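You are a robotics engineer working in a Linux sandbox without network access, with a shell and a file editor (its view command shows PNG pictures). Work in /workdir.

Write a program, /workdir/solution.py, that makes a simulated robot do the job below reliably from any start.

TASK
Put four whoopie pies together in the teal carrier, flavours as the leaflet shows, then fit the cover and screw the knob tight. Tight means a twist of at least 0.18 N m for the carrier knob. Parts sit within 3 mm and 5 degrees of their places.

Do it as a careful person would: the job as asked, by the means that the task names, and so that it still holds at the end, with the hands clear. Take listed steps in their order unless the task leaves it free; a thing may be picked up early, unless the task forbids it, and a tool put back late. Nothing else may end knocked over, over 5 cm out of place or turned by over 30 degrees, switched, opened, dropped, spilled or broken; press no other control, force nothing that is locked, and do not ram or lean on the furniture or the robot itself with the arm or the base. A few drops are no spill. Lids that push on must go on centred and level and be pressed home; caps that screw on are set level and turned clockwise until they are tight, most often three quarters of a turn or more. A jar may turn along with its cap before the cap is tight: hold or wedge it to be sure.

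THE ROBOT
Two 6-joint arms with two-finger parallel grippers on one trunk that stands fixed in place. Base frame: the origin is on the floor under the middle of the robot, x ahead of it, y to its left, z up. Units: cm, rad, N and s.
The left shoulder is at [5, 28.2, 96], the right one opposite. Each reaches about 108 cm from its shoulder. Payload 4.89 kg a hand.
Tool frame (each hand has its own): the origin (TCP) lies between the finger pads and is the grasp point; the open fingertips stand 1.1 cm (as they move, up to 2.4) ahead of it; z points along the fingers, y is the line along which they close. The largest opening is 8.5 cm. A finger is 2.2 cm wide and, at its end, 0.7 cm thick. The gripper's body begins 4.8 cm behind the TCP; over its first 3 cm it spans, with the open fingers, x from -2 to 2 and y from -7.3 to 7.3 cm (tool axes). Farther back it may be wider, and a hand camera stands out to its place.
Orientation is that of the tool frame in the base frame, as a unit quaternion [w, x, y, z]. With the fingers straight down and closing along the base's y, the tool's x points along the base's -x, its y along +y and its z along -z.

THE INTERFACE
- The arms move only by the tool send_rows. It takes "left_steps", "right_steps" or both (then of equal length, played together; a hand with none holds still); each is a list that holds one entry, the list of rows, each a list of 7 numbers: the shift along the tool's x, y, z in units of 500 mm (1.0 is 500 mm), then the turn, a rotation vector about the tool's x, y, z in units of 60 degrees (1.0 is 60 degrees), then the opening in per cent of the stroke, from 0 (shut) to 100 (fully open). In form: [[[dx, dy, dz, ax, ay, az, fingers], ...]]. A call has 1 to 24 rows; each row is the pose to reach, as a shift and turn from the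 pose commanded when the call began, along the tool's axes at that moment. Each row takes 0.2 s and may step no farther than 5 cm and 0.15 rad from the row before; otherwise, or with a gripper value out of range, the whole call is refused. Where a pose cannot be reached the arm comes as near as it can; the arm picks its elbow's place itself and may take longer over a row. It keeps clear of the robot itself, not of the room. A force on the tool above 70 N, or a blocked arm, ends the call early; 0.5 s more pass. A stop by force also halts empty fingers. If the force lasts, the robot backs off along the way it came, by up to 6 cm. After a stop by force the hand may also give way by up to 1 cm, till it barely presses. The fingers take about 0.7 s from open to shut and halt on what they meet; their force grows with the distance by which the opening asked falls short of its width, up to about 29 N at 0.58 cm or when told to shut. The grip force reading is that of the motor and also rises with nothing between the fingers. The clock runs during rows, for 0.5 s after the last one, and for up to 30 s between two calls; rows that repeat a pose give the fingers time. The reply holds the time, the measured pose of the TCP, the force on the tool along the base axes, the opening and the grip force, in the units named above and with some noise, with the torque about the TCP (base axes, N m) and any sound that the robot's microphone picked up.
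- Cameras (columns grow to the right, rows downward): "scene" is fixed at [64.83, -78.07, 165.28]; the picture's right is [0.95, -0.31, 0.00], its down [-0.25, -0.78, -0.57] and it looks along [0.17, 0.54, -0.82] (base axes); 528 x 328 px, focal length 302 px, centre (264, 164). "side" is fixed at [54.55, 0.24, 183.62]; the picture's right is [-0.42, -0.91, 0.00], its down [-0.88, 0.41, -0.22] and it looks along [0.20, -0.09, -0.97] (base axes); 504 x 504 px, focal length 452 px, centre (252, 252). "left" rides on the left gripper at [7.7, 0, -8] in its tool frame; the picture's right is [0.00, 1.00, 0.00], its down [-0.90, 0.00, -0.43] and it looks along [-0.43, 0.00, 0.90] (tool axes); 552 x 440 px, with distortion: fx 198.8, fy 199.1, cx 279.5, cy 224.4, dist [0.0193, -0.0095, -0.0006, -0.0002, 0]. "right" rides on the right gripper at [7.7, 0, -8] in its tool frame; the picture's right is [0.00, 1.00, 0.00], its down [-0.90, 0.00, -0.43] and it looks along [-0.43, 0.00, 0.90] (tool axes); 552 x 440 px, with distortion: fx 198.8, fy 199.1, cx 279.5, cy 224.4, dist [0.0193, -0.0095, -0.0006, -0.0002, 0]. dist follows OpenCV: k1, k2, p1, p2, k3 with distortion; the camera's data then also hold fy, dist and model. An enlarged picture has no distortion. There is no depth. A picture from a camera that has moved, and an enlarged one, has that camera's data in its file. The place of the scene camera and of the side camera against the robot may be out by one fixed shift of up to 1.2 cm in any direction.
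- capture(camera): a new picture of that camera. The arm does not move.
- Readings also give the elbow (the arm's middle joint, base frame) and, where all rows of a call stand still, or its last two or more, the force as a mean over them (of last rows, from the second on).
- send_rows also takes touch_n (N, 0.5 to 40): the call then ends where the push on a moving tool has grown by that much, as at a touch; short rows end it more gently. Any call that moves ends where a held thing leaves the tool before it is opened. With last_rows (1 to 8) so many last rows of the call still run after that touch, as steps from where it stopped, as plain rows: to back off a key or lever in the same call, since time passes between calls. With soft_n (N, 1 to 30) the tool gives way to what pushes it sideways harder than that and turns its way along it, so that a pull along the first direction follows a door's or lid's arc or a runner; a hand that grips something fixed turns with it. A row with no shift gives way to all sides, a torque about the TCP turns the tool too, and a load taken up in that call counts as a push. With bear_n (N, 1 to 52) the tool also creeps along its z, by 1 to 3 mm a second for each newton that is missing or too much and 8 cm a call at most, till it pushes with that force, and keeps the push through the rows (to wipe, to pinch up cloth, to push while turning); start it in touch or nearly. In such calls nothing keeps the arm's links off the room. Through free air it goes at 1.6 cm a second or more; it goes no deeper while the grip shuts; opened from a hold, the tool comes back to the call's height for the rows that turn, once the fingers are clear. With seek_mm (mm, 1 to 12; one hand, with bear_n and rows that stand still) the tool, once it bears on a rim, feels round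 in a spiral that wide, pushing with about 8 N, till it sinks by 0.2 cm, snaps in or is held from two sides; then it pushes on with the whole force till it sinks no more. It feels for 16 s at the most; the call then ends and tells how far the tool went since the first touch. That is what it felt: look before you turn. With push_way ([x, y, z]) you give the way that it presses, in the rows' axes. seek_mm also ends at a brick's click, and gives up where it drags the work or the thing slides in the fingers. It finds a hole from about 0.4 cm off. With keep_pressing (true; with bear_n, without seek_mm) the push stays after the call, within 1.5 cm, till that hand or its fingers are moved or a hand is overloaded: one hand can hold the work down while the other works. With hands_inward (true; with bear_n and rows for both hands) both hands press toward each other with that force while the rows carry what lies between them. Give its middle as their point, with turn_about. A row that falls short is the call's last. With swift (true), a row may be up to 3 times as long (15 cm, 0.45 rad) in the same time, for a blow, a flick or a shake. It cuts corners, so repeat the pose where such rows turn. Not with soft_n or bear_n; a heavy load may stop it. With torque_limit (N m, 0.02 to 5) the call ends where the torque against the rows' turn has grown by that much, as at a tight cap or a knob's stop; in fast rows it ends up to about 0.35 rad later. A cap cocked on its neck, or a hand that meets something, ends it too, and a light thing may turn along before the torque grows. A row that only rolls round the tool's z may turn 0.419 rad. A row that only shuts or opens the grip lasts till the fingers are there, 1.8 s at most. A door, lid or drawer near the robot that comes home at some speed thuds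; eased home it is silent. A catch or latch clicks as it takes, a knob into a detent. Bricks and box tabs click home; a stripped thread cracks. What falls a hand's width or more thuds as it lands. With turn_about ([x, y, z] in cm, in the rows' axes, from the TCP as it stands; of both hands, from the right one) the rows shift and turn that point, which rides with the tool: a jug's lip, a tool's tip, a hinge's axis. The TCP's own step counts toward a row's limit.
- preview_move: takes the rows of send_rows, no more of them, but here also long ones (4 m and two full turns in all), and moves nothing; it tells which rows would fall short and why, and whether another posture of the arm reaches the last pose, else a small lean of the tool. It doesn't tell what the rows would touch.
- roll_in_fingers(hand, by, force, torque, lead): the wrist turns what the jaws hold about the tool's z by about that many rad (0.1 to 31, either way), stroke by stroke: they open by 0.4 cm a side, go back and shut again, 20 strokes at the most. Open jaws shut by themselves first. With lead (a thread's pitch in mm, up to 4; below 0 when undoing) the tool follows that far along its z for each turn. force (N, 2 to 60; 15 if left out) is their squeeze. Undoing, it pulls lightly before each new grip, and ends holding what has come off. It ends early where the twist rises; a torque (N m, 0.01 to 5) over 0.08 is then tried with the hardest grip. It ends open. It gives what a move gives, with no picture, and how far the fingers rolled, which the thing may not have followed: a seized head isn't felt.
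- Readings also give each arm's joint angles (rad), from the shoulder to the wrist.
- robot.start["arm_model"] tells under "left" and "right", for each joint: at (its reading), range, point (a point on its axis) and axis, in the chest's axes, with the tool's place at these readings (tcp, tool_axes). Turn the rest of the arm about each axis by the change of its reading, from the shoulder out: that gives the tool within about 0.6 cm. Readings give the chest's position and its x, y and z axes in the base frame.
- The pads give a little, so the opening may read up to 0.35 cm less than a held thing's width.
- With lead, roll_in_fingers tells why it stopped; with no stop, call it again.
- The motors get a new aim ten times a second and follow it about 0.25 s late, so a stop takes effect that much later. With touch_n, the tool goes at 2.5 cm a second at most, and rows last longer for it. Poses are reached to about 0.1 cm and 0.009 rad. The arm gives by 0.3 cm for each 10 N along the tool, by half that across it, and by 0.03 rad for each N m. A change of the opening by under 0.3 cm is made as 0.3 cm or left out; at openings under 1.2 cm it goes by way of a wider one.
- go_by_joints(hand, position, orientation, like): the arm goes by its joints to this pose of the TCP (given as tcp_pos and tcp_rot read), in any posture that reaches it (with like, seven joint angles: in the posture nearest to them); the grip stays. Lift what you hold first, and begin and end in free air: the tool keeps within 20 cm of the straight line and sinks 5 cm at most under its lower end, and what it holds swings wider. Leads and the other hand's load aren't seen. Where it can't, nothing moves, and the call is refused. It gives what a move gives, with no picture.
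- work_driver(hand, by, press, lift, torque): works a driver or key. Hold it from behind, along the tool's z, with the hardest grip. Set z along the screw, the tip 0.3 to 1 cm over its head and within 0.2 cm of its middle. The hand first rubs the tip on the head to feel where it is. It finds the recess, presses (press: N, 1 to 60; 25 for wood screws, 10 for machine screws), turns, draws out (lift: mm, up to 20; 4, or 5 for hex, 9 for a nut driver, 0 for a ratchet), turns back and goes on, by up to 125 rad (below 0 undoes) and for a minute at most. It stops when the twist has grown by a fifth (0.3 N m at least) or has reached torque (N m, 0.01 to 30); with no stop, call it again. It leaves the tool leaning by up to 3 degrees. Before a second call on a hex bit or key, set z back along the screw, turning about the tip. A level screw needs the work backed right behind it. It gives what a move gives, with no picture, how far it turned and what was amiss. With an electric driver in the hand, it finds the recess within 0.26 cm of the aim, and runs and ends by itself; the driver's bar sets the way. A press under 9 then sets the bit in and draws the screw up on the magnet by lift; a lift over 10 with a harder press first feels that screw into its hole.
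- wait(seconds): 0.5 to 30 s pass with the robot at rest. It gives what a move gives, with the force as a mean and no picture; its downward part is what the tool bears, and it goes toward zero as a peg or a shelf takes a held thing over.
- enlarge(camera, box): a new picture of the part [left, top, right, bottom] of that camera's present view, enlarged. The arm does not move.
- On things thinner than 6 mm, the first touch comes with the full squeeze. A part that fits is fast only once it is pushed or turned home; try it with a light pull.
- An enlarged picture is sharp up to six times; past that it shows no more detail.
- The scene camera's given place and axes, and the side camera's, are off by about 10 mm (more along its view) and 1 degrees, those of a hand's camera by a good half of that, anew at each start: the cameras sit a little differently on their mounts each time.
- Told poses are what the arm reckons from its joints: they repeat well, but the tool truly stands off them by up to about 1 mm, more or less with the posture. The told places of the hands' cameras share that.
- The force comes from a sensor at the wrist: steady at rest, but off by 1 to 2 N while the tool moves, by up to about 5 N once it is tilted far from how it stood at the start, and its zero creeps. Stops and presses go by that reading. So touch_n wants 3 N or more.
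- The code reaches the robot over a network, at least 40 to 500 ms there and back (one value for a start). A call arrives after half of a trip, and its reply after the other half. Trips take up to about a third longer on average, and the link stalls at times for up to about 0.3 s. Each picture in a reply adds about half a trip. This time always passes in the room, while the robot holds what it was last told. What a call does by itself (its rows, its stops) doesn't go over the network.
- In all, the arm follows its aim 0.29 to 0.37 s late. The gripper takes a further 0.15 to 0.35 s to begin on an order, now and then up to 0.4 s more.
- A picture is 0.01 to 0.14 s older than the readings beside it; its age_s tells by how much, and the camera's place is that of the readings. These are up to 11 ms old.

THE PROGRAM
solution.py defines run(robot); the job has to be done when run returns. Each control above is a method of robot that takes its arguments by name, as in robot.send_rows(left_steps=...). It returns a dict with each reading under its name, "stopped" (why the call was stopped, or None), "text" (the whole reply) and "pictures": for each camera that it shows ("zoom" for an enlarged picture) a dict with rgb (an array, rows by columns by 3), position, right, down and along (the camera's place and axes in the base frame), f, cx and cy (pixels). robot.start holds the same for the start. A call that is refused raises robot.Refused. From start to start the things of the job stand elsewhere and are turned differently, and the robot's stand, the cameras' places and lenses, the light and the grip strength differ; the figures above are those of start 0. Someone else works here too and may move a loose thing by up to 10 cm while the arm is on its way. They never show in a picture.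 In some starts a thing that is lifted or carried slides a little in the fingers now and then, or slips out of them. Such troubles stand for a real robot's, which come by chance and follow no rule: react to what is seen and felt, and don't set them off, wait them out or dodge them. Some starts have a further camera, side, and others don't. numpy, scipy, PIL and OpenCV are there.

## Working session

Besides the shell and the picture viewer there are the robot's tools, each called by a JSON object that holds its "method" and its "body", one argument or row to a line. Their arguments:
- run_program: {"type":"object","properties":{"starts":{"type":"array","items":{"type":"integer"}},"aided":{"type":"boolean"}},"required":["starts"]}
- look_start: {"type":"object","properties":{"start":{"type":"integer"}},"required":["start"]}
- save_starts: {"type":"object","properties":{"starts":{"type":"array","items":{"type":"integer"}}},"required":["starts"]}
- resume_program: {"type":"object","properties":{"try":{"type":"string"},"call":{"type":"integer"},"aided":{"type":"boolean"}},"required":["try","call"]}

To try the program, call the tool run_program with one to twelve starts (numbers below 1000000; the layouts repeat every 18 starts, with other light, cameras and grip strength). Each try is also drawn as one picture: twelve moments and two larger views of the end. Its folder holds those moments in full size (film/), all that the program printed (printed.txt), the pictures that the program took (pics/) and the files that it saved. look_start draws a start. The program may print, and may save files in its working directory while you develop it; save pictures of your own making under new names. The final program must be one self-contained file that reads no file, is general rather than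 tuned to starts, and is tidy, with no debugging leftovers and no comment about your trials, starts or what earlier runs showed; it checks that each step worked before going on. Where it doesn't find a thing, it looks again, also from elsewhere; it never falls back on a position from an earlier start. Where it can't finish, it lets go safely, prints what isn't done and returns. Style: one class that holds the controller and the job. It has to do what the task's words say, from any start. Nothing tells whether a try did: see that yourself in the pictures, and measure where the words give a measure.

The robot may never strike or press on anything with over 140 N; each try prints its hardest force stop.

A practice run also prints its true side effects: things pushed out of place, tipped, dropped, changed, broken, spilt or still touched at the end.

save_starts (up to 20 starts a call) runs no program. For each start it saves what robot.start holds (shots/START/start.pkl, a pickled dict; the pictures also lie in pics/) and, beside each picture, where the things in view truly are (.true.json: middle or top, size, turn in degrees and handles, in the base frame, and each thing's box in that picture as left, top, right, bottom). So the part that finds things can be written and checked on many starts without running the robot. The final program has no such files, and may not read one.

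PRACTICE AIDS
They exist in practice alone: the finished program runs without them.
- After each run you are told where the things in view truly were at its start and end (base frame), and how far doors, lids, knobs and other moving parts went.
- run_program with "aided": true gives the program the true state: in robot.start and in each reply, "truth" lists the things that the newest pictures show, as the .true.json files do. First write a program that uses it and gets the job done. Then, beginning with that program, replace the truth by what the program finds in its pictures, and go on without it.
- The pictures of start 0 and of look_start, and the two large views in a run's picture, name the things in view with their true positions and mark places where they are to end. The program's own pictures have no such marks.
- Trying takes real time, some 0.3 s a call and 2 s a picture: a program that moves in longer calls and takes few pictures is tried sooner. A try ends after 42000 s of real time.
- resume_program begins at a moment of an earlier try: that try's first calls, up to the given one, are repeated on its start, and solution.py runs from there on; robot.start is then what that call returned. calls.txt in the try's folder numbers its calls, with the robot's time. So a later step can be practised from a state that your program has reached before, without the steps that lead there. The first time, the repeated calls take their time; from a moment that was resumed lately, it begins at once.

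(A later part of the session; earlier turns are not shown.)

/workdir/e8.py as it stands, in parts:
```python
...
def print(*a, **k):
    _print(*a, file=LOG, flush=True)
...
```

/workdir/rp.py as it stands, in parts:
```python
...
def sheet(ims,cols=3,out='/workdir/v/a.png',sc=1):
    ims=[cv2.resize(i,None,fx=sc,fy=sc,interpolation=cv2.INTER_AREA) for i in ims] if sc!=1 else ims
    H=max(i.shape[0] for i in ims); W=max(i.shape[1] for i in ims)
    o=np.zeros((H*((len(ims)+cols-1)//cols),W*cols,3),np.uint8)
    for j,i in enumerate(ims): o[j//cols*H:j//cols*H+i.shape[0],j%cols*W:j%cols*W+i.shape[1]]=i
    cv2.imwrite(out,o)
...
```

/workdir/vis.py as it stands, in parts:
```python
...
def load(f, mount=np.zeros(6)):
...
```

{"method": "run_program", "body": {
  "starts": [129,130,131,132,133,134,135,136,137,138,139,140]
}}

```text
start 129: the program ran to its end; ended at 1324 s after 579 calls; force stops 0; side effects: none; picture: runs/041_start129/film.png
truly, at the start (base frame, cm): pie carrier middle [82.8, -12.9, 78.8], turned -79.0 degrees; chocolate cake cap middle [82.4, 10.2, 75.3], turned -176.0 degrees; marshmallow filling middle [91.6, -37.7, 75.0], turned -97.0 degrees; chocolate cake cap middle [81.8, 18.8, 75.3], turned -86.0 degrees; red velvet cake cap middle [73.8, 9.6, 75.3], turned -136.0 degrees; marshmallow filling middle [74.0, -43.7, 75.0], turned -97.0 degrees; red velvet cake cap middle [90.3, 19.5, 75.3], turned -16.0 degrees; chocolate cake cap middle [81.1, 27.4, 75.3], turned -96.0 degrees; mint filling middle [74.9, -35.7, 75.0], turned -97.0 degrees; chocolate cake cap middle [72.5, 26.7, 75.3], turned 54.0 degrees; vanilla cake cap middle [73.2, 18.2, 75.3], turned -56.0 degrees; strawberry filling middle [83.2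, -36.7, 75.0], turned -97.0 degrees; vanilla cake cap middle [91.0, 10.9, 75.3], turned 124.0 degrees; carrier cover middle [86.7, -53.5, 78.3], turned -97.0 degrees; carrier knob middle [89.7, 28.1, 75.9], turned -86.0 degrees; cake tray middle [81.8, 18.8, 74.5], turned -86.0 degrees
truly, at the end (base frame, cm): pie carrier middle [82.8, -12.9, 78.8], turned -79.0 degrees; chocolate cake cap middle [87.7, -16.2, 76.3], turned -85.0 degrees; marshmallow filling middle [77.9, -9.5, 77.8], turned -133.0 degrees; chocolate cake cap middle [77.9, -9.4, 79.4], turned -105.0 degrees; red velvet cake cap middle [79.5, -17.8, 76.3], turned -125.0 degrees; marshmallow filling middle [79.5, -17.9, 77.8], turned -82.0 degrees; red velvet cake cap middle [79.4, -17.8, 79.4], turned -5.0 degrees; chocolate cake cap middle [78.0, -9.5, 76.3], turned -87.0 degrees; mint filling middle [87.7, -16.3, 77.8], turned -103.0 degrees; chocolate cake cap middle [87.6, -16.3, 79.4], turned 34.0 degrees; vanilla cake cap middle [86.2, -8.0, 76.3], turned -40.0 degrees; strawberry filling middle [86.1, -8.0, 77.8], turned -51.0 degrees; vanilla cake cap middle [86.2, -7.9, 79.4], turned 140.0 degrees; carrier cover middle [82.8, -12.9, 78.5], turned -90.0 degrees; carrier knob middle [82.8, -12.9, 83.9], turned -91.0 degrees; filling tray middle [83.8, -48.4, 74.5], turned -97.0 degrees
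Done: four pies are in the carrier, the cover is on and the knob is tight.

start 130: the program ran to its end; ended at 1339 s after 650 calls; force stops 0; side effects: none; picture: runs/041_start130/film.png
truly, at the start (base frame, cm): pie carrier middle [88.1, -12.2, 78.8], turned -101.0 degrees; chocolate cake cap middle [81.3, 10.6, 75.3], turned 173.0 degrees; marshmallow filling middle [93.0, -32.4, 75.0], turned -94.0 degrees; chocolate cake cap middle [82.3, 19.2, 75.3], turned -97.0 degrees; red velvet cake cap middle [72.7, 11.7, 75.3], turned -147.0 degrees; marshmallow filling middle [75.7, -39.3, 75.0], turned -94.0 degrees; red velvet cake cap middle [90.8, 18.1, 75.3], turned -27.0 degrees; chocolate cake cap middle [83.4, 27.7, 75.3], turned -107.0 degrees; mint filling middle [76.3, -31.3, 75.0], turned -94.0 degrees; chocolate cake cap middle [74.8, 28.8, 75.3], turned 43.0 degrees; vanilla cake cap middle [73.8, 20.2, 75.3], turned -67.0 degrees; strawberry filling middle [84.5, -31.9, 75.0], turned -94.0 degrees; vanilla cake cap middle [89.8, 9.6, 75.3], turned 113.0 degrees; carrier cover middle [88.8, -48.5, 78.3], turned -94.0 degrees; carrier knob middle [91.9, 26.7, 75.9], turned -97.0 degrees; filling tray middle [85.8, -43.5, 74.5], turned -94.0 degrees
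truly, at the end (base frame, cm): pie carrier middle [88.0, -12.2, 78.8], turned -101.0 degrees; chocolate cake cap middle [91.4, -17.1, 76.3], turned -113.0 degrees; marshmallow filling middle [84.7, -7.3, 77.8], turned -145.0 degrees; chocolate cake cap middle [91.4, -17.2, 79.4], turned -138.0 degrees; red velvet cake cap middle [83.1, -15.6, 76.3], turned -147.0 degrees; marshmallow filling middle [83.0, -15.5, 77.8], turned -89.0 degrees; red velvet cake cap middle [83.1, -15.5, 79.4], turned -16.0 degrees; chocolate cake cap middle [84.7, -7.2, 76.3], turned -116.0 degrees; mint filling middle [91.4, -17.2, 77.8], turned -104.0 degrees; chocolate cake cap middle [84.7, -7.3, 79.4], turned 4.0 degrees; vanilla cake cap middle [93.0, -8.9, 76.3], turned -68.0 degrees; strawberry filling middle [92.9, -8.8, 77.8], turned -64.0 degrees; vanilla cake cap middle [92.9, -8.9, 79.4], turned 162.0 degrees; carrier cover middle [88.0, -12.3, 78.5], turned -104.0 degrees; carrier knob middle [88.0, -12.2, 83.9], turned -109.0 degrees; filling tray middle [85.8, -43.5, 74.5], turned -94.0 degrees
Done: four pies are in the carrier, the cover is on and the knob is tight.

start 131: the program ran to its end; ended at 1127 s after 548 calls; force stops 0; side effects: none; picture: runs/041_start131/film.png
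truly, at the start (base frame, cm): pie carrier middle [81.0, -13.7, 78.8], turned -89.0 degrees; chocolate cake cap middle [77.9, 4.1, 75.3], turned -180.0 degrees; marshmallow filling middle [81.9, -31.7, 75.0], turned -84.0 degrees; chocolate cake cap middle [77.8, 12.7, 75.3], turned -90.0 degrees; red velvet cake cap middle [69.3, 4.0, 75.3], turned -140.0 degrees; marshmallow filling middle [66.0, -41.4, 75.0], turned -84.0 degrees; red velvet cake cap middle [86.4, 12.7, 75.3], turned -20.0 degrees; chocolate cake cap middle [77.8, 21.3, 75.3], turned -100.0 degrees; mint filling middle [65.2, -33.4, 75.0], turned -84.0 degrees; chocolate cake cap middle [69.2, 21.2, 75.3], turned 50.0 degrees; vanilla cake cap middle [69.2, 12.6, 75.3], turned -60.0 degrees; strawberry filling middle [73.4, -32.6, 75.0], turned -84.0 degrees; vanilla cake cap middle [86.5, 4.1, 75.3], turned 120.0 degrees; carrier cover middle [80.5, -48.2, 78.3], turned -84.0 degrees; carrier knob middle [86.4, 21.3, 75.9], turned -90.0 degrees; cake tray middle [77.8, 12.7, 74.5], turned -90.0 degrees
truly, at the end (base frame, cm): pie carrier middle [81.0, -13.7, 78.8], turned -89.0 degrees; chocolate cake cap middle [85.4, -17.9, 76.3], turned -177.0 degrees; marshmallow filling middle [76.7, -9.4, 77.8], turned -135.0 degrees; chocolate cake cap middle [76.7, -9.4, 79.4], turned -115.0 degrees; red velvet cake cap middle [76.9, -18.0, 76.3], turned -140.0 degrees; marshmallow filling middle [76.8, -18.0, 77.8], turned -84.0 degrees; red velvet cake cap middle [76.8, -18.0, 79.4], turned -17.0 degrees; chocolate cake cap middle [76.7, -9.4, 76.3], turned -102.0 degrees; mint filling middle [85.4, -17.9, 77.8], turned -84.0 degrees; chocolate cake cap middle [85.3, -17.8, 79.4], turned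 19.0 degrees; vanilla cake cap middle [85.2, -9.3, 76.3], turned -60.0 degrees; strawberry filling middle [85.2, -9.3, 77.8], turned -59.0 degrees; vanilla cake cap middle [85.2, -9.3, 79.4], turned 134.0 degrees; carrier cover middle [81.0, -13.6, 78.5], turned -84.0 degrees; carrier knob middle [81.0, -13.7, 83.9], turned -98.0 degrees; filling tray middle [76.7, -43.8, 74.5], turned -84.0 degrees
Done: four pies are in the carrier, the cover is on and the knob is tight.

start 132: the program ran to its end; ended at 1333 s after 562 calls; force stops 0; side effects: none; picture: runs/041_start132/film.png
truly, at the start (base frame, cm): pie carrier middle [90.1, -17.4, 78.8], turned -100.0 degrees; chocolate cake cap middle [83.6, 9.2, 75.3], turned -166.0 degrees; marshmallow filling middle [91.6, -37.3, 75.0], turned -89.0 degrees; chocolate cake cap middle [81.5, 17.5, 75.3], turned -76.0 degrees; red velvet cake cap middle [75.2, 7.1, 75.3], turned -126.0 degrees; marshmallow filling middle [74.9, -45.7, 75.0], turned -89.0 degrees; red velvet cake cap middle [89.9, 19.6, 75.3], turned -6.0 degrees; chocolate cake cap middle [79.5, 25.9, 75.3], turned -86.0 degrees; mint filling middle [74.8, -37.7, 75.0], turned -89.0 degrees; chocolate cake cap middle [71.1, 23.9, 75.3], turned 64.0 degrees; vanilla cake cap middle [73.2, 15.5, 75.3], turned -46.0 degrees; strawberry filling middle [83.1, -37.5, 75.0], turned -89.0 degrees; vanilla cake cap middle [91.9, 11.2, 75.3], turned 134.0 degrees; carrier cover middle [88.8, -53.7, 78.3], turned -89.0 degrees; carrier knob middle [87.8, 27.9, 75.9], turned -76.0 degrees
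truly, at the end (base frame, cm): pie carrier middle [90.1, -17.3, 78.8], turned -100.0 degrees; chocolate cake cap middle [93.6, -22.2, 76.3], turned -95.0 degrees; marshmallow filling middle [86.8, -12.3, 77.8], turned -145.0 degrees; chocolate cake cap middle [86.8, -12.3, 79.4], turned -115.0 degrees; red velvet cake cap middle [85.1, -20.8, 76.3], turned -127.0 degrees; marshmallow filling middle [85.1, -20.7, 77.8], turned -88.0 degrees; red velvet cake cap middle [85.1, -20.8, 79.4], turned 10.0 degrees; chocolate cake cap middle [86.7, -12.3, 76.3], turned -96.0 degrees; mint filling middle [93.5, -22.3, 77.8], turned -99.0 degrees; chocolate cake cap middle [93.5, -22.3, 79.4], turned 14.0 degrees; vanilla cake cap middle [95.1, -13.9, 76.3], turned -41.0 degrees; strawberry filling middle [95.0, -13.9, 77.8], turned -59.0 degrees; vanilla cake cap middle [95.0, -13.9, 79.4], turned 135.0 degrees; carrier cover middle [90.2, -17.3, 78.5], turned -99.0 degrees; carrier knob middle [90.1, -17.3, 83.9], turned -89.0 degrees; filling tray middle [85.3, -49.0, 74.5], turned -89.0 degrees
Done: four pies are in the carrier, the cover is on and the knob is tight.

start 133: the program ran to its end; ended at 1134 s after 547 calls; force stops 0; side effects: none; picture: runs/041_start133/film.png
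truly, at the start (base frame, cm): pie carrier middle [80.7, -16.7, 78.8], turned -96.0 degrees; chocolate cake cap middle [80.5, 6.5, 75.3], turned -169.0 degrees; marshmallow filling middle [85.5, -35.5, 75.0], turned -91.0 degrees; chocolate cake cap middle [78.9, 15.0, 75.3], turned -79.0 degrees; red velvet cake cap middle [72.1, 4.9, 75.3], turned -129.0 degrees; marshmallow filling middle [68.5, -43.1, 75.0], turned -91.0 degrees; red velvet cake cap middle [87.4, 16.6, 75.3], turned -9.0 degrees; chocolate cake cap middle [77.3, 23.4, 75.3], turned -89.0 degrees; mint filling middle [68.7, -35.1, 75.0], turned -91.0 degrees; chocolate cake cap middle [68.9, 21.8, 75.3], turned 61.0 degrees; vanilla cake cap middle [70.5, 13.4, 75.3], turned -49.0 degrees; strawberry filling middle [77.0, -35.3, 75.0], turned -91.0 degrees; vanilla cake cap middle [89.0, 8.1, 75.3], turned 131.0 degrees; carrier cover middle [82.1, -51.7, 78.3], turned -91.0 degrees; carrier knob middle [85.8, 25.0, 75.9], turned -79.0 degrees; cake tray middle [78.9, 15.0, 74.5], turned -79.0 degrees
truly, at the end (base frame, cm): pie carrier middle [80.7, -16.6, 78.8], turned -95.0 degrees; chocolate cake cap middle [84.5, -21.3, 76.3], turned -173.0 degrees; marshmallow filling middle [76.9, -12.0, 77.8], turned -136.0 degrees; chocolate cake cap middle [76.9, -12.1, 79.4], turned -102.0 degrees; red velvet cake cap middle [76.0, -20.4, 76.3], turned -130.0 degrees; marshmallow filling middle [76.1, -20.5, 77.8], turned -91.0 degrees; red velvet cake cap middle [76.1, -20.4, 79.4], turned -17.0 degrees; chocolate cake cap middle [76.9, -12.0, 76.3], turned -97.0 degrees; mint filling middle [84.5, -21.3, 77.8], turned -96.0 degrees; chocolate cake cap middle [84.5, -21.3, 79.4], turned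 26.0 degrees; vanilla cake cap middle [85.3, -12.9, 76.3], turned -48.0 degrees; strawberry filling middle [85.3, -12.8, 77.8], turned -56.0 degrees; vanilla cake cap middle [85.3, -12.8, 79.4], turned 133.0 degrees; carrier cover middle [80.7, -16.7, 78.5], turned -96.0 degrees; carrier knob middle [80.7, -16.6, 83.9], turned -88.0 degrees; filling tray middle [78.8, -46.8, 74.5], turned -91.0 degrees
Done: four pies are in the carrier, the cover is on and the knob is tight.

start 134: the program ran to its end; ended at 1197 s after 601 calls; force stops 0; side effects: none; picture: runs/041_start134/film.png
truly, at the start (base frame, cm): pie carrier middle [85.1, -10.6, 78.8], turned -93.0 degrees; chocolate cake cap middle [81.6, 15.9, 75.3], turned 173.0 degrees; marshmallow filling middle [91.9, -32.7, 75.0], turned -94.0 degrees; chocolate cake cap middle [82.7, 24.4, 75.3], turned -97.0 degrees; red velvet cake cap middle [73.0, 16.9, 75.3], turned -147.0 degrees; marshmallow filling middle [74.6, -39.6, 75.0], turned -94.0 degrees; red velvet cake cap middle [91.2, 23.3, 75.3], turned -27.0 degrees; chocolate cake cap middle [83.7, 32.9, 75.3], turned -107.0 degrees; mint filling middle [75.1, -31.6, 75.0], turned -94.0 degrees; chocolate cake cap middle [75.2, 34.0, 75.3], turned 43.0 degrees; vanilla cake cap middle [74.1, 25.5, 75.3], turned -67.0 degrees; strawberry filling middle [83.4, -32.1, 75.0], turned -94.0 degrees; vanilla cake cap middle [90.1, 14.8, 75.3], turned 113.0 degrees; carrier cover middle [87.7, -48.8, 78.3], turned -94.0 degrees; carrier knob middle [92.3, 31.8, 75.9], turned -97.0 degrees; cake tray middle [82.7, 24.4, 74.5], turned -97.0 degrees
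truly, at the end (base frame, cm): pie carrier middle [84.9, -10.6, 78.8], turned -93.0 degrees; chocolate cake cap middle [88.9, -15.1, 76.3], turned 171.0 degrees; marshmallow filling middle [80.9, -6.1, 77.8], turned -134.0 degrees; chocolate cake cap middle [88.9, -15.1, 79.4], turned -134.0 degrees; red velvet cake cap middle [80.4, -14.6, 76.3], turned -147.0 degrees; marshmallow filling middle [80.4, -14.5, 77.8], turned -95.0 degrees; red velvet cake cap middle [80.4, -14.6, 79.4], turned -45.0 degrees; chocolate cake cap middle [80.9, -6.0, 76.3], turned -105.0 degrees; mint filling middle [88.9, -15.2, 77.8], turned -95.0 degrees; chocolate cake cap middle [80.9, -6.1, 79.4], turned 9.0 degrees; vanilla cake cap middle [89.3, -6.5, 76.3], turned -68.0 degrees; strawberry filling middle [89.4, -6.6, 77.8], turned -64.0 degrees; vanilla cake cap middle [89.4, -6.6, 79.4], turned 112.0 degrees; carrier cover middle [84.9, -10.7, 78.5], turned -99.0 degrees; carrier knob middle [84.9, -10.6, 83.9], turned -109.0 degrees; filling tray middle [84.6, -43.7, 74.5], turned -94.0 degrees
Done: four pies are in the carrier, the cover is on and the knob is tight.

start 135: the program ran to its end; ended at 1179 s after 559 calls; force stops 0; side effects: none; picture: runs/041_start135/film.png
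truly, at the start (base frame, cm): pie carrier middle [78.4, -12.0, 78.8], turned -106.0 degrees; chocolate cake cap middle [81.6, 8.4, 75.3], turned 178.0 degrees; marshmallow filling middle [81.6, -33.0, 75.0], turned -92.0 degrees; chocolate cake cap middle [81.9, 16.9, 75.3], turned -92.0 degrees; red velvet cake cap middle [73.0, 8.7, 75.3], turned -142.0 degrees; marshmallow filling middle [64.5, -40.3, 75.0], turned -92.0 degrees; red velvet cake cap middle [90.5, 16.6, 75.3], turned -22.0 degrees; chocolate cake cap middle [82.2, 25.5, 75.3], turned -102.0 degrees; mint filling middle [64.8, -32.3, 75.0], turned -92.0 degrees; chocolate cake cap middle [73.6, 25.8, 75.3], turned 48.0 degrees; vanilla cake cap middle [73.3, 17.3, 75.3], turned -62.0 degrees; strawberry filling middle [73.1, -32.7, 75.0], turned -92.0 degrees; vanilla cake cap middle [90.2, 8.0, 75.3], turned 118.0 degrees; carrier cover middle [77.8, -49.2, 78.3], turned -92.0 degrees; carrier knob middle [90.8, 25.2, 75.9], turned -92.0 degrees; cake tray middle [81.9, 16.9, 74.5], turned -92.0 degrees
truly, at the end (base frame, cm): pie carrier middle [78.4, -12.0, 78.8], turned -106.0 degrees; chocolate cake cap middle [81.2, -17.3, 76.3], turned 157.0 degrees; marshmallow filling middle [75.5, -6.8, 77.8], turned -149.0 degrees; chocolate cake cap middle [75.6, -6.7, 79.4], turned -142.0 degrees; red velvet cake cap middle [73.1, -14.9, 76.3], turned -141.0 degrees; marshmallow filling middle [73.1, -14.9, 77.8], turned -92.0 degrees; red velvet cake cap middle [73.2, -14.8, 79.4], turned -15.0 degrees; chocolate cake cap middle [75.6, -6.7, 76.3], turned -84.0 degrees; mint filling middle [81.3, -17.2, 77.8], turned -108.0 degrees; chocolate cake cap middle [81.3, -17.2, 79.4], turned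 2.0 degrees; vanilla cake cap middle [83.7, -9.0, 76.3], turned -62.0 degrees; strawberry filling middle [83.7, -9.1, 77.8], turned -57.0 degrees; vanilla cake cap middle [83.7, -9.1, 79.4], turned 112.0 degrees; carrier cover middle [78.4, -12.0, 78.5], turned -107.0 degrees; carrier knob middle [78.4, -12.0, 83.9], turned -101.0 degrees; filling tray middle [74.6, -44.2, 74.5], turned -92.0 degrees
Done: four pies are in the carrier, the cover is on and the knob is tight.

start 136: the program ran to its end; ended at 1119 s after 537 calls; force stops 0; side effects: none; picture: runs/041_start136/film.png
truly, at the start (base frame, cm): pie carrier middle [79.8, -16.4, 78.8], turned -99.0 degrees; chocolate cake cap middle [74.9, 7.7, 75.3], turned 164.0 degrees; marshmallow filling middle [84.5, -35.2, 75.0], turned -87.0 degrees; chocolate cake cap middle [77.2, 16.0, 75.3], turned -106.0 degrees; red velvet cake cap middle [66.6, 10.0, 75.3], turned -156.0 degrees; marshmallow filling middle [68.1, -44.0, 75.0], turned -87.0 degrees; red velvet cake cap middle [85.5, 13.7, 75.3], turned -36.0 degrees; chocolate cake cap middle [79.5, 24.2, 75.3], turned -116.0 degrees; mint filling middle [67.7, -36.0, 75.0], turned -87.0 degrees; chocolate cake cap middle [71.2, 26.6, 75.3], turned 34.0 degrees; vanilla cake cap middle [68.9, 18.3, 75.3], turned -76.0 degrees; strawberry filling middle [76.0, -35.6, 75.0], turned -87.0 degrees; vanilla cake cap middle [83.2, 5.4, 75.3], turned 104.0 degrees; carrier cover middle [82.2, -51.6, 78.3], turned -87.0 degrees; carrier knob middle [87.8, 21.9, 75.9], turned -106.0 degrees; cake tray middle [77.2, 16.0, 74.5], turned -106.0 degrees
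truly, at the end (base frame, cm): pie carrier middle [79.7, -16.4, 78.8], turned -99.0 degrees; chocolate cake cap middle [83.2, -21.3, 76.3], turned 160.0 degrees; marshmallow filling middle [76.2, -11.6, 77.8], turned -139.0 degrees; chocolate cake cap middle [83.2, -21.4, 79.4], turned -151.0 degrees; red velvet cake cap middle [74.9, -19.9, 76.3], turned -156.0 degrees; marshmallow filling middle [74.8, -19.9, 77.8], turned -87.0 degrees; red velvet cake cap middle [74.8, -19.9, 79.4], turned -45.0 degrees; chocolate cake cap middle [76.2, -11.5, 76.3], turned -120.0 degrees; mint filling middle [83.1, -21.3, 77.8], turned -92.0 degrees; chocolate cake cap middle [76.1, -11.6, 79.4], turned 0.0 degrees; vanilla cake cap middle [84.7, -12.8, 76.3], turned -75.0 degrees; strawberry filling middle [84.6, -12.9, 77.8], turned -44.0 degrees; vanilla cake cap middle [84.5, -12.8, 79.4], turned 104.0 degrees; carrier cover middle [79.8, -16.4, 78.5], turned -97.0 degrees; carrier knob middle [79.7, -16.4, 83.9], turned -117.0 degrees; filling tray middle [78.5, -47.0, 74.5], turned -87.0 degrees
Done: four pies are in the carrier, the cover is on and the knob is tight.

start 137: the program ran to its end; ended at 1070 s after 495 calls; force stops 0; side effects: none; picture: runs/041_start137/film.png
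truly, at the start (base frame, cm): pie carrier middle [76.7, -16.4, 78.8], turned 5.0 degrees; chocolate cake cap middle [82.2, 5.4, 75.3], turned -167.0 degrees; marshmallow filling middle [84.7, -35.2, 75.0], turned -86.0 degrees; chocolate cake cap middle [80.3, 13.8, 75.3], turned -77.0 degrees; red velvet cake cap middle [73.9, 3.4, 75.3], turned -127.0 degrees; marshmallow filling middle [68.5, -44.5, 75.0], turned -86.0 degrees; red velvet cake cap middle [88.6, 15.7, 75.3], turned -7.0 degrees; chocolate cake cap middle [78.3, 22.1, 75.3], turned -87.0 degrees; mint filling middle [67.9, -36.5, 75.0], turned -86.0 degrees; chocolate cake cap middle [69.9, 20.2, 75.3], turned 63.0 degrees; vanilla cake cap middle [71.9, 11.8, 75.3], turned -47.0 degrees; strawberry filling middle [76.2, -35.9, 75.0], turned -86.0 degrees; vanilla cake cap middle [90.6, 7.4, 75.3], turned 133.0 degrees; carrier cover middle [82.8, -51.7, 78.3], turned -86.0 degrees; carrier knob middle [86.7, 24.1, 75.9], turned -77.0 degrees; filling tray middle [79.1, -47.2, 74.5], turned -86.0 degrees
truly, at the end (base frame, cm): pie carrier middle [76.7, -16.4, 78.8], turned 5.0 degrees; chocolate cake cap middle [81.3, -20.2, 76.3], turned -167.0 degrees; marshmallow filling middle [72.1, -12.5, 77.8], turned -132.0 degrees; chocolate cake cap middle [72.2, -12.5, 79.4], turned -91.0 degrees; red velvet cake cap middle [72.8, -21.0, 76.3], turned -122.0 degrees; marshmallow filling middle [72.8, -21.0, 77.8], turned -81.0 degrees; red velvet cake cap middle [72.8, -21.0, 79.4], turned 9.0 degrees; chocolate cake cap middle [72.1, -12.5, 76.3], turned -85.0 degrees; mint filling middle [81.3, -20.2, 77.8], turned -86.0 degrees; chocolate cake cap middle [81.3, -20.3, 79.4], turned 39.0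 degrees; vanilla cake cap middle [80.5, -11.8, 76.3], turned -57.0 degrees; strawberry filling middle [80.5, -11.8, 77.8], turned -56.0 degrees; vanilla cake cap middle [80.5, -11.8, 79.4], turned 139.0 degrees; carrier cover middle [76.6, -16.4, 78.5], turned -81.0 degrees; carrier knob middle [76.7, -16.4, 83.9], turned -86.0 degrees; filling tray middle [79.1, -47.2, 74.5], turned -86.0 degrees
Done: four pies are in the carrier, the cover is on and the knob is tight.

start 138: the program ran to its end; ended at 1049 s after 508 calls; force stops 0; side effects: none; picture: runs/041_start138/film.png
truly, at the start (base frame, cm): pie carrier middle [76.8, -15.1, 78.8], turned -87.0 degrees; chocolate cake cap middle [79.8, 7.5, 75.3], turned -165.0 degrees; marshmallow filling middle [84.8, -34.7, 75.0], turned -88.0 degrees; chocolate cake cap middle [77.6, 15.8, 75.3], turned -75.0 degrees; red velvet cake cap middle [71.5, 5.3, 75.3], turned -125.0 degrees; marshmallow filling middle [68.4, -43.3, 75.0], turned -88.0 degrees; red velvet cake cap middle [85.9, 18.0, 75.3], turned -5.0 degrees; chocolate cake cap middle [75.4, 24.2, 75.3], turned -85.0 degrees; mint filling middle [68.1, -35.3, 75.0], turned -88.0 degrees; chocolate cake cap middle [67.1, 22.0, 75.3], turned 65.0 degrees; vanilla cake cap middle [69.3, 13.7, 75.3], turned -45.0 degrees; strawberry filling middle [76.3, -35.0, 75.0], turned -88.0 degrees; vanilla cake cap middle [88.1, 9.7, 75.3], turned 135.0 degrees; carrier cover middle [82.4, -51.1, 78.3], turned -88.0 degrees; carrier knob middle [83.7, 26.3, 75.9], turned -75.0 degrees; cake tray middle [77.6, 15.8, 74.5], turned -75.0 degrees
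truly, at the end (base frame, cm): pie carrier middle [76.7, -15.1, 78.8], turned -87.0 degrees; chocolate cake cap middle [81.2, -19.2, 76.3], turned -165.0 degrees; marshmallow filling middle [72.2, -11.2, 77.8], turned -133.0 degrees; chocolate cake cap middle [72.4, -11.2, 79.4], turned -90.0 degrees; red velvet cake cap middle [72.7, -19.5, 76.3], turned -126.0 degrees; marshmallow filling middle [72.7, -19.5, 77.8], turned -88.0 degrees; red velvet cake cap middle [72.7, -19.5, 79.4], turned 5.0 degrees; chocolate cake cap middle [72.3, -11.3, 76.3], turned -84.0 degrees; mint filling middle [81.2, -19.1, 77.8], turned -87.0 degrees; chocolate cake cap middle [81.1, -19.1, 79.4], turned 35.0 degrees; vanilla cake cap middle [80.8, -10.7, 76.3], turned -45.0 degrees; strawberry filling middle [80.9, -10.7, 77.8], turned -63.0 degrees; vanilla cake cap middle [80.8, -10.7, 79.4], turned 135.0 degrees; carrier cover middle [76.8, -15.2, 78.5], turned -83.0 degrees; carrier knob middle [76.7, -15.1, 83.9], turned -92.0 degrees; filling tray middle [78.8, -46.4, 74.5], turned -88.0 degrees
Done: four pies are in the carrier, the cover is on and the knob is tight.

start 139: the program ran to its end; ended at 1066 s after 463 calls; force stops 0; side effects: none; picture: runs/041_start139/film.png
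truly, at the start (base frame, cm): pie carrier middle [81.5, -13.2, 78.8], turned -91.0 degrees; chocolate cake cap middle [75.6, 8.0, 75.3], turned 175.0 degrees; marshmallow filling middle [84.9, -33.6, 75.0], turned -90.0 degrees; chocolate cake cap middle [76.4, 16.5, 75.3], turned -95.0 degrees; red velvet cake cap middle [67.0, 8.7, 75.3], turned -145.0 degrees; marshmallow filling middle [68.1, -41.7, 75.0], turned -90.0 degrees; red velvet cake cap middle [84.9, 15.7, 75.3], turned -25.0 degrees; chocolate cake cap middle [77.1, 25.1, 75.3], turned -105.0 degrees; mint filling middle [68.1, -33.7, 75.0], turned -90.0 degrees; chocolate cake cap middle [68.6, 25.9, 75.3], turned 45.0 degrees; vanilla cake cap middle [67.8, 17.3, 75.3], turned -65.0 degrees; strawberry filling middle [76.4, -33.6, 75.0], turned -90.0 degrees; vanilla cake cap middle [84.1, 7.2, 75.3], turned 115.0 degrees; carrier cover middle [81.8, -49.9, 78.3], turned -90.0 degrees; carrier knob middle [85.7, 24.3, 75.9], turned -95.0 degrees; cake tray middle [76.4, 16.5, 74.5], turned -95.0 degrees
truly, at the end (base frame, cm): pie carrier middle [81.4, -13.2, 78.8], turned -91.0 degrees; chocolate cake cap middle [85.6, -17.6, 76.3], turned 174.0 degrees; marshmallow filling middle [77.3, -8.8, 77.8], turned -135.0 degrees; chocolate cake cap middle [85.6, -17.5, 79.4], turned -144.0 degrees; red velvet cake cap middle [77.2, -17.3, 76.3], turned -145.0 degrees; marshmallow filling middle [77.1, -17.3, 77.8], turned -91.0 degrees; red velvet cake cap middle [77.1, -17.4, 79.4], turned -24.0 degrees; chocolate cake cap middle [77.2, -8.8, 76.3], turned -105.0 degrees; mint filling middle [85.6, -17.5, 77.8], turned -90.0 degrees; chocolate cake cap middle [77.3, -8.8, 79.4], turned 25.0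 degrees; vanilla cake cap middle [85.8, -9.0, 76.3], turned -66.0 degrees; strawberry filling middle [85.8, -9.0, 77.8], turned -55.0 degrees; vanilla cake cap middle [85.8, -9.0, 79.4], turned 120.0 degrees; carrier cover middle [81.4, -13.2, 78.5], turned -89.0 degrees; carrier knob middle [81.4, -13.2, 83.9], turned -107.0 degrees; filling tray middle [78.4, -45.1, 74.5], turned -90.0 degrees
Done: four pies are in the carrier, the cover is on and the knob is tight.

start 140: the program ran to its end; ended at 1242 s after 522 calls; force stops 0; side effects: none; picture: runs/041_start140/film.png
truly, at the start (base frame, cm): pie carrier middle [77.2, -14.5, 78.8], turned -87.0 degrees; chocolate cake cap middle [74.6, 10.5, 75.3], turned 169.0 degrees; marshmallow filling middle [82.1, -31.6, 75.0], turned -89.0 degrees; chocolate cake cap middle [76.1, 18.9, 75.3], turned -101.0 degrees; red velvet cake cap middle [66.1, 12.1, 75.3], turned -151.0 degrees; marshmallow filling middle [65.5, -39.9, 75.0], turned -89.0 degrees; red velvet cake cap middle [84.6, 17.3, 75.3], turned -31.0 degrees; chocolate cake cap middle [77.7, 27.4, 75.3], turned -111.0 degrees; mint filling middle [65.3, -31.9, 75.0], turned -89.0 degrees; chocolate cake cap middle [69.3, 29.0, 75.3], turned 39.0 degrees; vanilla cake cap middle [67.7, 20.5, 75.3], turned -71.0 degrees; strawberry filling middle [73.6, -31.8, 75.0], turned -89.0 degrees; vanilla cake cap middle [83.0, 8.9, 75.3], turned 109.0 degrees; carrier cover middle [79.3, -48.0, 78.3], turned -89.0 degrees; carrier knob middle [86.2, 25.8, 75.9], turned -101.0 degrees; cake tray middle [76.1, 18.9, 74.5], turned -101.0 degrees
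truly, at the end (base frame, cm): pie carrier middle [77.2, -14.5, 78.8], turned -88.0 degrees; chocolate cake cap middle [81.6, -18.6, 76.3], turned 168.0 degrees; marshmallow filling middle [72.8, -10.4, 77.8], turned -135.0 degrees; chocolate cake cap middle [81.6, -18.6, 79.4], turned -140.0 degrees; red velvet cake cap middle [73.1, -18.9, 76.3], turned -151.0 degrees; marshmallow filling middle [73.1, -18.9, 77.8], turned -89.0 degrees; red velvet cake cap middle [73.1, -18.9, 79.4], turned -45.0 degrees; chocolate cake cap middle [72.8, -10.5, 76.3], turned -108.0 degrees; mint filling middle [81.6, -18.6, 77.8], turned -90.0 degrees; chocolate cake cap middle [72.8, -10.4, 79.4], turned 12.0 degrees; vanilla cake cap middle [81.3, -10.1, 76.3], turned -70.0 degrees; strawberry filling middle [81.3, -10.1, 77.8], turned -54.0 degrees; vanilla cake cap middle [81.2, -10.1, 79.4], turned 117.0 degrees; carrier cover middle [77.3, -14.5, 78.5], turned -90.0 degrees; carrier knob middle [77.2, -14.5, 83.9], turned -115.0 degrees; filling tray middle [75.8, -43.2, 74.5], turned -89.0 degrees
Done: four pies are in the carrier, the cover is on and the knob is tight.
```

```bash
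cd /workdir; cat > q.py <<'E'
import numpy as np
R={129:((82.8,-12.9,-79),"87.7 -16.2 77.9 -9.5 77.9 -9.4 79.5 -17.8 79.5 -17.9 79.4 -17.8 78.0 -9.5 87.7 -16.3 87.6 -16.3 86.2 -8.0 86.1 -8.0 86.2 -7.9 82.8 -12.9"),
130:((88.0,-12.2,-101),"91.4 -17.1 84.7 -7.3 91.4 -17.2 83.1 -15.6 83.0 -15.5 83.1 -15.5 84.7 -7.2 91.4 -17.2 84.7 -7.3 93.0 -8.9 92.9 -8.8 92.9 -8.9 88.0 -12.3"),
131:((81.0,-13.7,-89),"85.4 -17.9 76.7 -9.4 76.7 -9.4 76.9 -18.0 76.8 -18.0 76.8 -18.0 76.7 -9.4 85.4 -17.9 85.3 -17.8 85.2 -9.3 85.2 -9.3 85.2 -9.3 81.0 -13.6"),
132:((90.1,-17.3,-100),"93.6 -22.2 86.8 -12.3 86.8 -12.3 85.1 -20.8 85.1 -20.7 85.1 -20.8 86.7 -12.3 93.5 -22.3 93.5 -22.3 95.1 -13.9 95.0 -13.9 95.0 -13.9 90.2 -17.3"),
133:((80.7,-16.6,-95),"84.5 -21.3 76.9 -12.0 76.9 -12.1 76.0 -20.4 76.1 -20.5 76.1 -20.4 76.9 -12.0 84.5 -21.3 84.5 -21.3 85.3 -12.9 85.3 -12.8 85.3 -12.8 80.7 -16.7"),
134:((84.9,-10.6,-93),"88.9 -15.1 80.9 -6.1 88.9 -15.1 80.4 -14.6 80.4 -14.5 80.4 -14.6 80.9 -6.0 88.9 -15.2 80.9 -6.1 89.3 -6.5 89.4 -6.6 89.4 -6.6 84.9 -10.7"),
135:((78.4,-12.0,-106),"81.2 -17.3 75.5 -6.8 75.6 -6.7 73.1 -14.9 73.1 -14.9 73.2 -14.8 75.6 -6.7 81.3 -17.2 81.3 -17.2 83.7 -9.0 83.7 -9.1 83.7 -9.1 78.4 -12.0"),
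136:((79.7,-16.4,-99),"83.2 -21.3 76.2 -11.6 83.2 -21.4 74.9 -19.9 74.8 -19.9 74.8 -19.9 76.2 -11.5 83.1 -21.3 76.1 -11.6 84.7 -12.8 84.6 -12.9 84.5 -12.8 79.8 -16.4"),
137:((76.7,-16.4,5),"81.3 -20.2 72.1 -12.5 72.2 -12.5 72.8 -21.0 72.8 -21.0 72.8 -21.0 72.1 -12.5 81.3 -20.2 81.3 -20.3 80.5 -11.8 80.5 -11.8 80.5 -11.8 76.6 -16.4"),
138:((76.7,-15.1,-87),"81.2 -19.2 72.2 -11.2 72.4 -11.2 72.7 -19.5 72.7 -19.5 72.7 -19.5 72.3 -11.3 81.2 -19.1 81.1 -19.1 80.8 -10.7 80.9 -10.7 80.8 -10.7 76.8 -15.2"),
139:((81.4,-13.2,-91),"85.6 -17.6 77.3 -8.8 85.6 -17.5 77.2 -17.3 77.1 -17.3 77.1 -17.4 77.2 -8.8 85.6 -17.5 77.3 -8.8 85.8 -9.0 85.8 -9.0 85.8 -9.0 81.4 -13.2"),
140:((77.2,-14.5,-88),"81.6 -18.6 72.8 -10.4 81.6 -18.6 73.1 -18.9 73.1 -18.9 73.1 -18.9 72.8 -10.5 81.6 -18.6 72.8 -10.4 81.3 -10.1 81.3 -10.1 81.2 -10.1 77.3 -14.5")}
for s,((x,y,t),p) in R.items():
    P=np.array(p.split(),float).reshape(-1,2)@(1,1j); c=x+1j*y
    W=np.r_[c+6*np.exp(1j*np.radians(t+45+90*np.arange(4))),c]
    print(s,'worst %.2f'%abs(P[:,None]-W).min(1).max(),end='; ')
print()
import glob,json,cv2,os
from rp import sheet
ims=[]
for s in R:
    F=sorted(glob.glob(f'runs/041_start{s}/pics/*_zoom.json'),key=lambda f:int(os.path.basename(f).split('_')[0]))
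    Z=[json.load(open(f))['position'][2] for f in F]
    hi=[i for i in range(21,len(F)) if Z[i]>105.5 and Z[i-1]<=105.5 and i+2<len(F) and min(Z[i:i+3])>105.5]
    print(s,len(F),'searches at',hi,end='; ')
    for i in hi:
        for k in (3,2,1):
            im=cv2.resize(cv2.imread(F[i-k][:-5]+'.png'),(260,208)); im=np.uint8(np.clip((im/np.percentile(im,99))**.7*255,0,255))
            cv2.putText(im,f'{s}:{i-k}',(3,16),0,.55,(0,255,255),2); ims.append(im)
if ims: sheet(ims,6)
E
python3 q.py; cmp sol.py solution.py && cmp solution.py runs/041_start140/solution.py && echo " solution.py is the version that ran"
```

```text
129 worst 0.18; 130 worst 0.10; 131 worst 0.13; 132 worst 0.17; 133 worst 0.16; 134 worst 0.14; 135 worst 0.12; 136 worst 0.16; 137 worst 0.11; 138 worst 0.22; 139 worst 0.13; 140 worst 0.10; 
129 127 searches at []; 130 150 searches at [21, 28, 35, 107]; 131 131 searches at [33, 91]; 132 130 searches at [114]; 133 125 searches at [43]; 134 124 searches at []; 135 128 searches at [98]; 136 123 searches at [53]; 137 112 searches at []; 138 116 searches at []; 139 108 searches at []; 140 118 searches at [28];  solution.py is the version that ran
```

View /workdir/v/a.png

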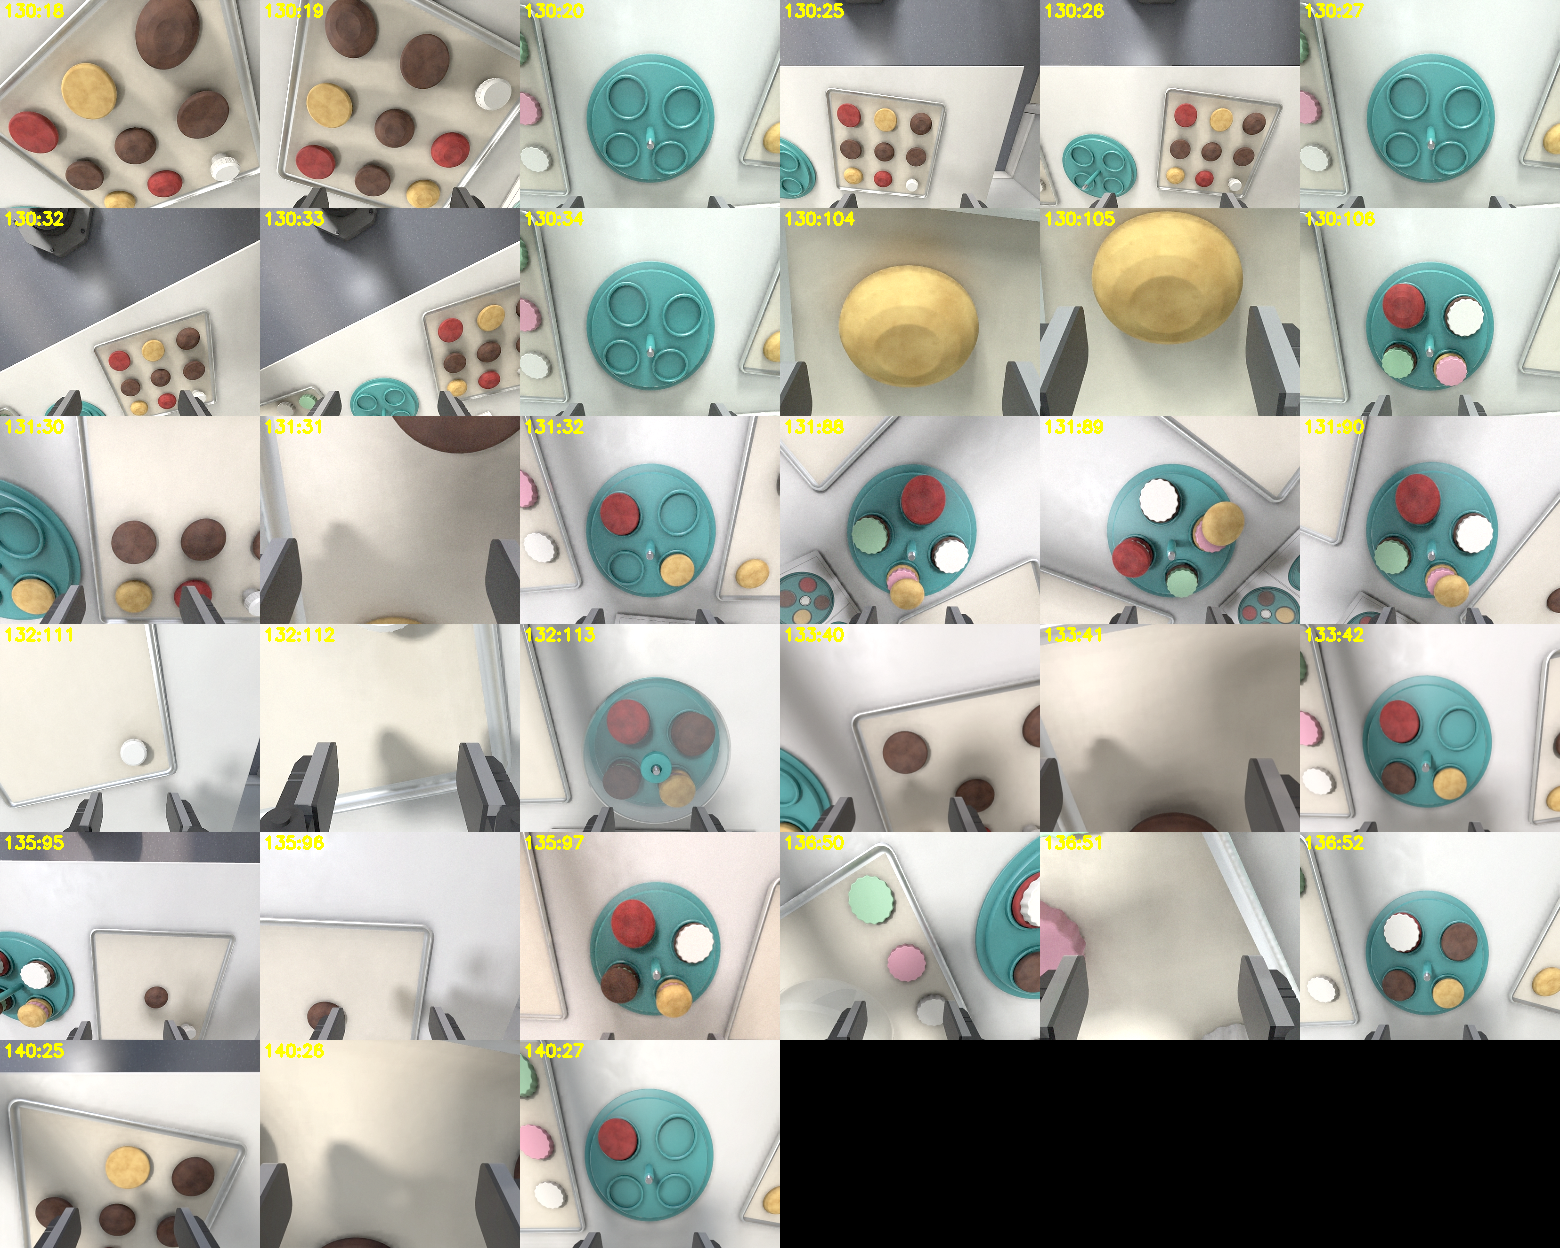

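```bash
cd /workdir && cmp solution.py sol_v11.py && wc -l solution.py && python3 -m py_compile solution.py && echo ok; ls; ls -d */ | head -30
```

```text
1488 solution.py
ok
__pycache__
acc.py
ba.py
ba2.py
cal.py
chk.py
dev.py
e.py
e0.py
e1.py
e10.py
e11.py
e12.py
e2.py
e3.py
e4.py
e5.py
e6.py
e7.py
e8.py
e9.py
ed.py
exp_cover.py
exp_knob.py
exp_redo.py
lg.py
lg.sh
lib.py
log.txt
mk.sh
mk_cover.py
mont.py
mounts.pkl
o0.txt
o1.txt
old11.py
old12.py
pics
q.py
q2.py
q3.py
rp.py
runs
shots
sol.py
sol_v1.py
sol_v10.py
sol_v11.py
sol_v2.py
sol_v3.py
sol_v4.py
sol_v5.py
sol_v6.py
sol_v7.py
sol_v8.py
sol_v9.py
solution.py
start0
summ.py
t1.py
t2.py
t3.py
t4.py
t5.py
t6.py
t7.py
tones.pkl
tones0.pkl
tones1.pkl
truth.py
v
vis.py
__pycache__/
pics/
runs/
shots/
start0/
v/
```

```bash
cd /workdir && ls runs | tail -15; d=$(ls -d runs/*041* 2>/dev/null); echo "$d"; for x in $d; do ls $x | head -20; done | head -60
```

```text
040_start126
040_start127
040_start128
041_start129
041_start130
041_start131
041_start132
041_start133
041_start134
041_start135
041_start136
041_start137
041_start138
041_start139
041_start140
runs/041_start129
runs/041_start130
runs/041_start131
runs/041_start132
runs/041_start133
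runs/041_start134
runs/041_start135
runs/041_start136
runs/041_start137
runs/041_start138
runs/041_start139
runs/041_start140
calls.txt
film
film.png
pics
printed.txt
solution.py
calls.txt
film
film.png
pics
printed.txt
solution.py
calls.txt
film
film.png
pics
printed.txt
solution.py
calls.txt
film
film.png
pics
printed.txt
solution.py
calls.txt
film
film.png
pics
printed.txt
solution.py
calls.txt
film
film.png
pics
printed.txt
solution.py
calls.txt
film
film.png
pics
printed.txt
solution.py
calls.txt
film
film.png
pics
printed.txt
solution.py
calls.txt
film
film.png
pics
printed.txt
solution.py
calls.txt
film
film.png
pics
printed.txt
solution.py
```

```bash
cd /workdir && grep -n "def " solution.py | head -150
```

```text
74:def facing(yaw, lean=0.0):
80:def heading(degrees):
86:def apart(a, b):
91:def at_height(point, height):
95:def fingertip(gap):
100:def finger_points(gap, side, margin=0.0):
111:def hand_points(gap):
119:def clearance(points, obstacles):
125:def head_height(tilt):
131:def project(view, points):
136:def unproject(view, pixels, height):
143:def outline_misses(view, edge, pos):
148:def sample(image, pixels):
153:def correlate(image, mask):
157:def knob_outline(view, head, tilt, bearing, height):
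175:def colour_name(tone, radius):
181:def loose_part(kind, colour, pos, trust, askew=False):
189:    def __init__(self, robot):
214:    def pose(self, hand):
219:    def shoulder(self, hand):
222:    def reaches(self, hand, pos, rot):
231:    def send(self, hand, rows, **options):
239:    def move(self, hand, pos, rot=None, step=4.0, **options):
259:    def lower(self, hand, pos, step=0.5, force=TOUCH):
263:    def rise(self, hand, height=CLEAR + 2.6):
267:    def set_gap(self, hand, gap):
279:    def squeezes(self, hand):
287:    def park(self, hand):
293:    def travel(self, hand, pos, rot):
298:    def go_near(self, hand, pos, rot):
310:    def read_lens(self, hand):
319:    def look(self, hand, middle, half):
348:    def seat_camera(self, view, mount):
354:    def blank(view, points):
359:    def blank_part(self, view, kind, pos):
366:    def top_view(view, middle, half, height, scale=6):
376:    def edge_map(self, view, middle, half, height, scale, faint=0.015):
383:    def ring_scores(self, view, middle, half, height, radius, scale=6):
393:    def rings(self, view, middle, half, height, radius, least=0.38):
407:    def edges(view, profile, pos, span):
446:    def trace(self, view, kind, guess, fixed=False, spans=WIDE_SPANS):
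457:                def misses(values):
470:    def paper_map(self, view, middle, half):
478:    def on_carrier(self, pos):
481:    def support(self, kind, pos):
495:    def misfit(self, fit):
499:    def scan(self, view, kinds=tuple(KINDS)):
518:    def same(a, b, within=1.8):
522:    def group(self, views, kinds=tuple(KINDS), within=1.8):
534:    def merge(self, fits):
553:    def is_fitted(self, fit):
565:    def remember(self, fit, trust):
584:    def forget(self, part):
587:    def overview(self, hand, attempt=0):
598:    def survey(self, attempt, kind, colour):
612:    def vote(self, views, near, radius):
622:    def ring_near(self, view, point, radius, colour):
627:    def find_askew(self, views, kind, colour):
644:    def fit_knob_pose(self, views, near, levels, step, scale=10, bins=12):
669:    def find_fallen_knob(self, views):
698:    def find_table(self):
713:    def calibrate(self, hand, marks, views=None):
733:    def adjust(self, hand, views, marks, within):
741:        def misses(values):
761:    def get_bearings(self):
787:    def well(self, index):
790:    def next_seat(self, index):
798:    def find_wells(self, fits, within):
817:    def trace_rim(self, view, guess, close):
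833:    def sight_hub(self, view):
844:    def sight_carrier(self, view):
854:    def track_carrier(self, view):
862:    def view_carrier(self, yaw=0.0, height=20.0):
873:    def refind_carrier(self):
885:    def measure_layer(self, view, rim, index):
894:    def sits_right(self, index, tolerance):
900:    def inspect(self, indices=range(len(PIES)), view=None):
924:    def strike_layer(self, index):
937:    def obstacles(self, pos, part=None):
958:    def grip_point(kind, pos, rot):
966:    def hover_height(kind):
970:    def stance(self, hand, kind, pos, lean, part=None, rim=()):
990:    def lean_for(self, hand, part, kind, *places):
995:    def load_pos(self):
999:    def sight_part(self, hand, part, kind, half):
1025:    def pick(self, hand, part, kind, lean):
1070:    def sight_load(self, view):
1089:    def keeps_load(self):
1095:    def carry_over(self, pos, height):
1104:    def shift_load(self, pos, **guard):
1110:    def release(self):
1118:    def put_down(self, pos):
1131:    def let_go(self):
1141:    def find_relay_spot(self, part, kind):
1154:    def relay(self, hand, part, kind):
1170:    def head_grips(self, hand, head, level, yaws, part):
1183:    def plan_righting(self, part, spot):
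1198:    def right_knob(self, part):
1224:    def choose(self, kind, colour):
1238:    def recover(self):
1247:    def fetch(self, kind, colour, goal):
1280:    def line_up(self, goal, standoff):
1307:    def add_layer(self, index):
1316:        def goal():
1334:    def layers_missing(self):
1337:    def build_pies(self):
1350:    def cover_is_on(self):
1361:    def pies_are_whole(self):
1376:    def fit_cover(self):
1381:        def goal():
1407:    def fit_knob(self):
1408:        def goal():
1424:    def twist(self):
1443:    def knob_is_home(self):
1451:    def tighten(self):
1471:    def run(self):
1487:def run(robot):
```

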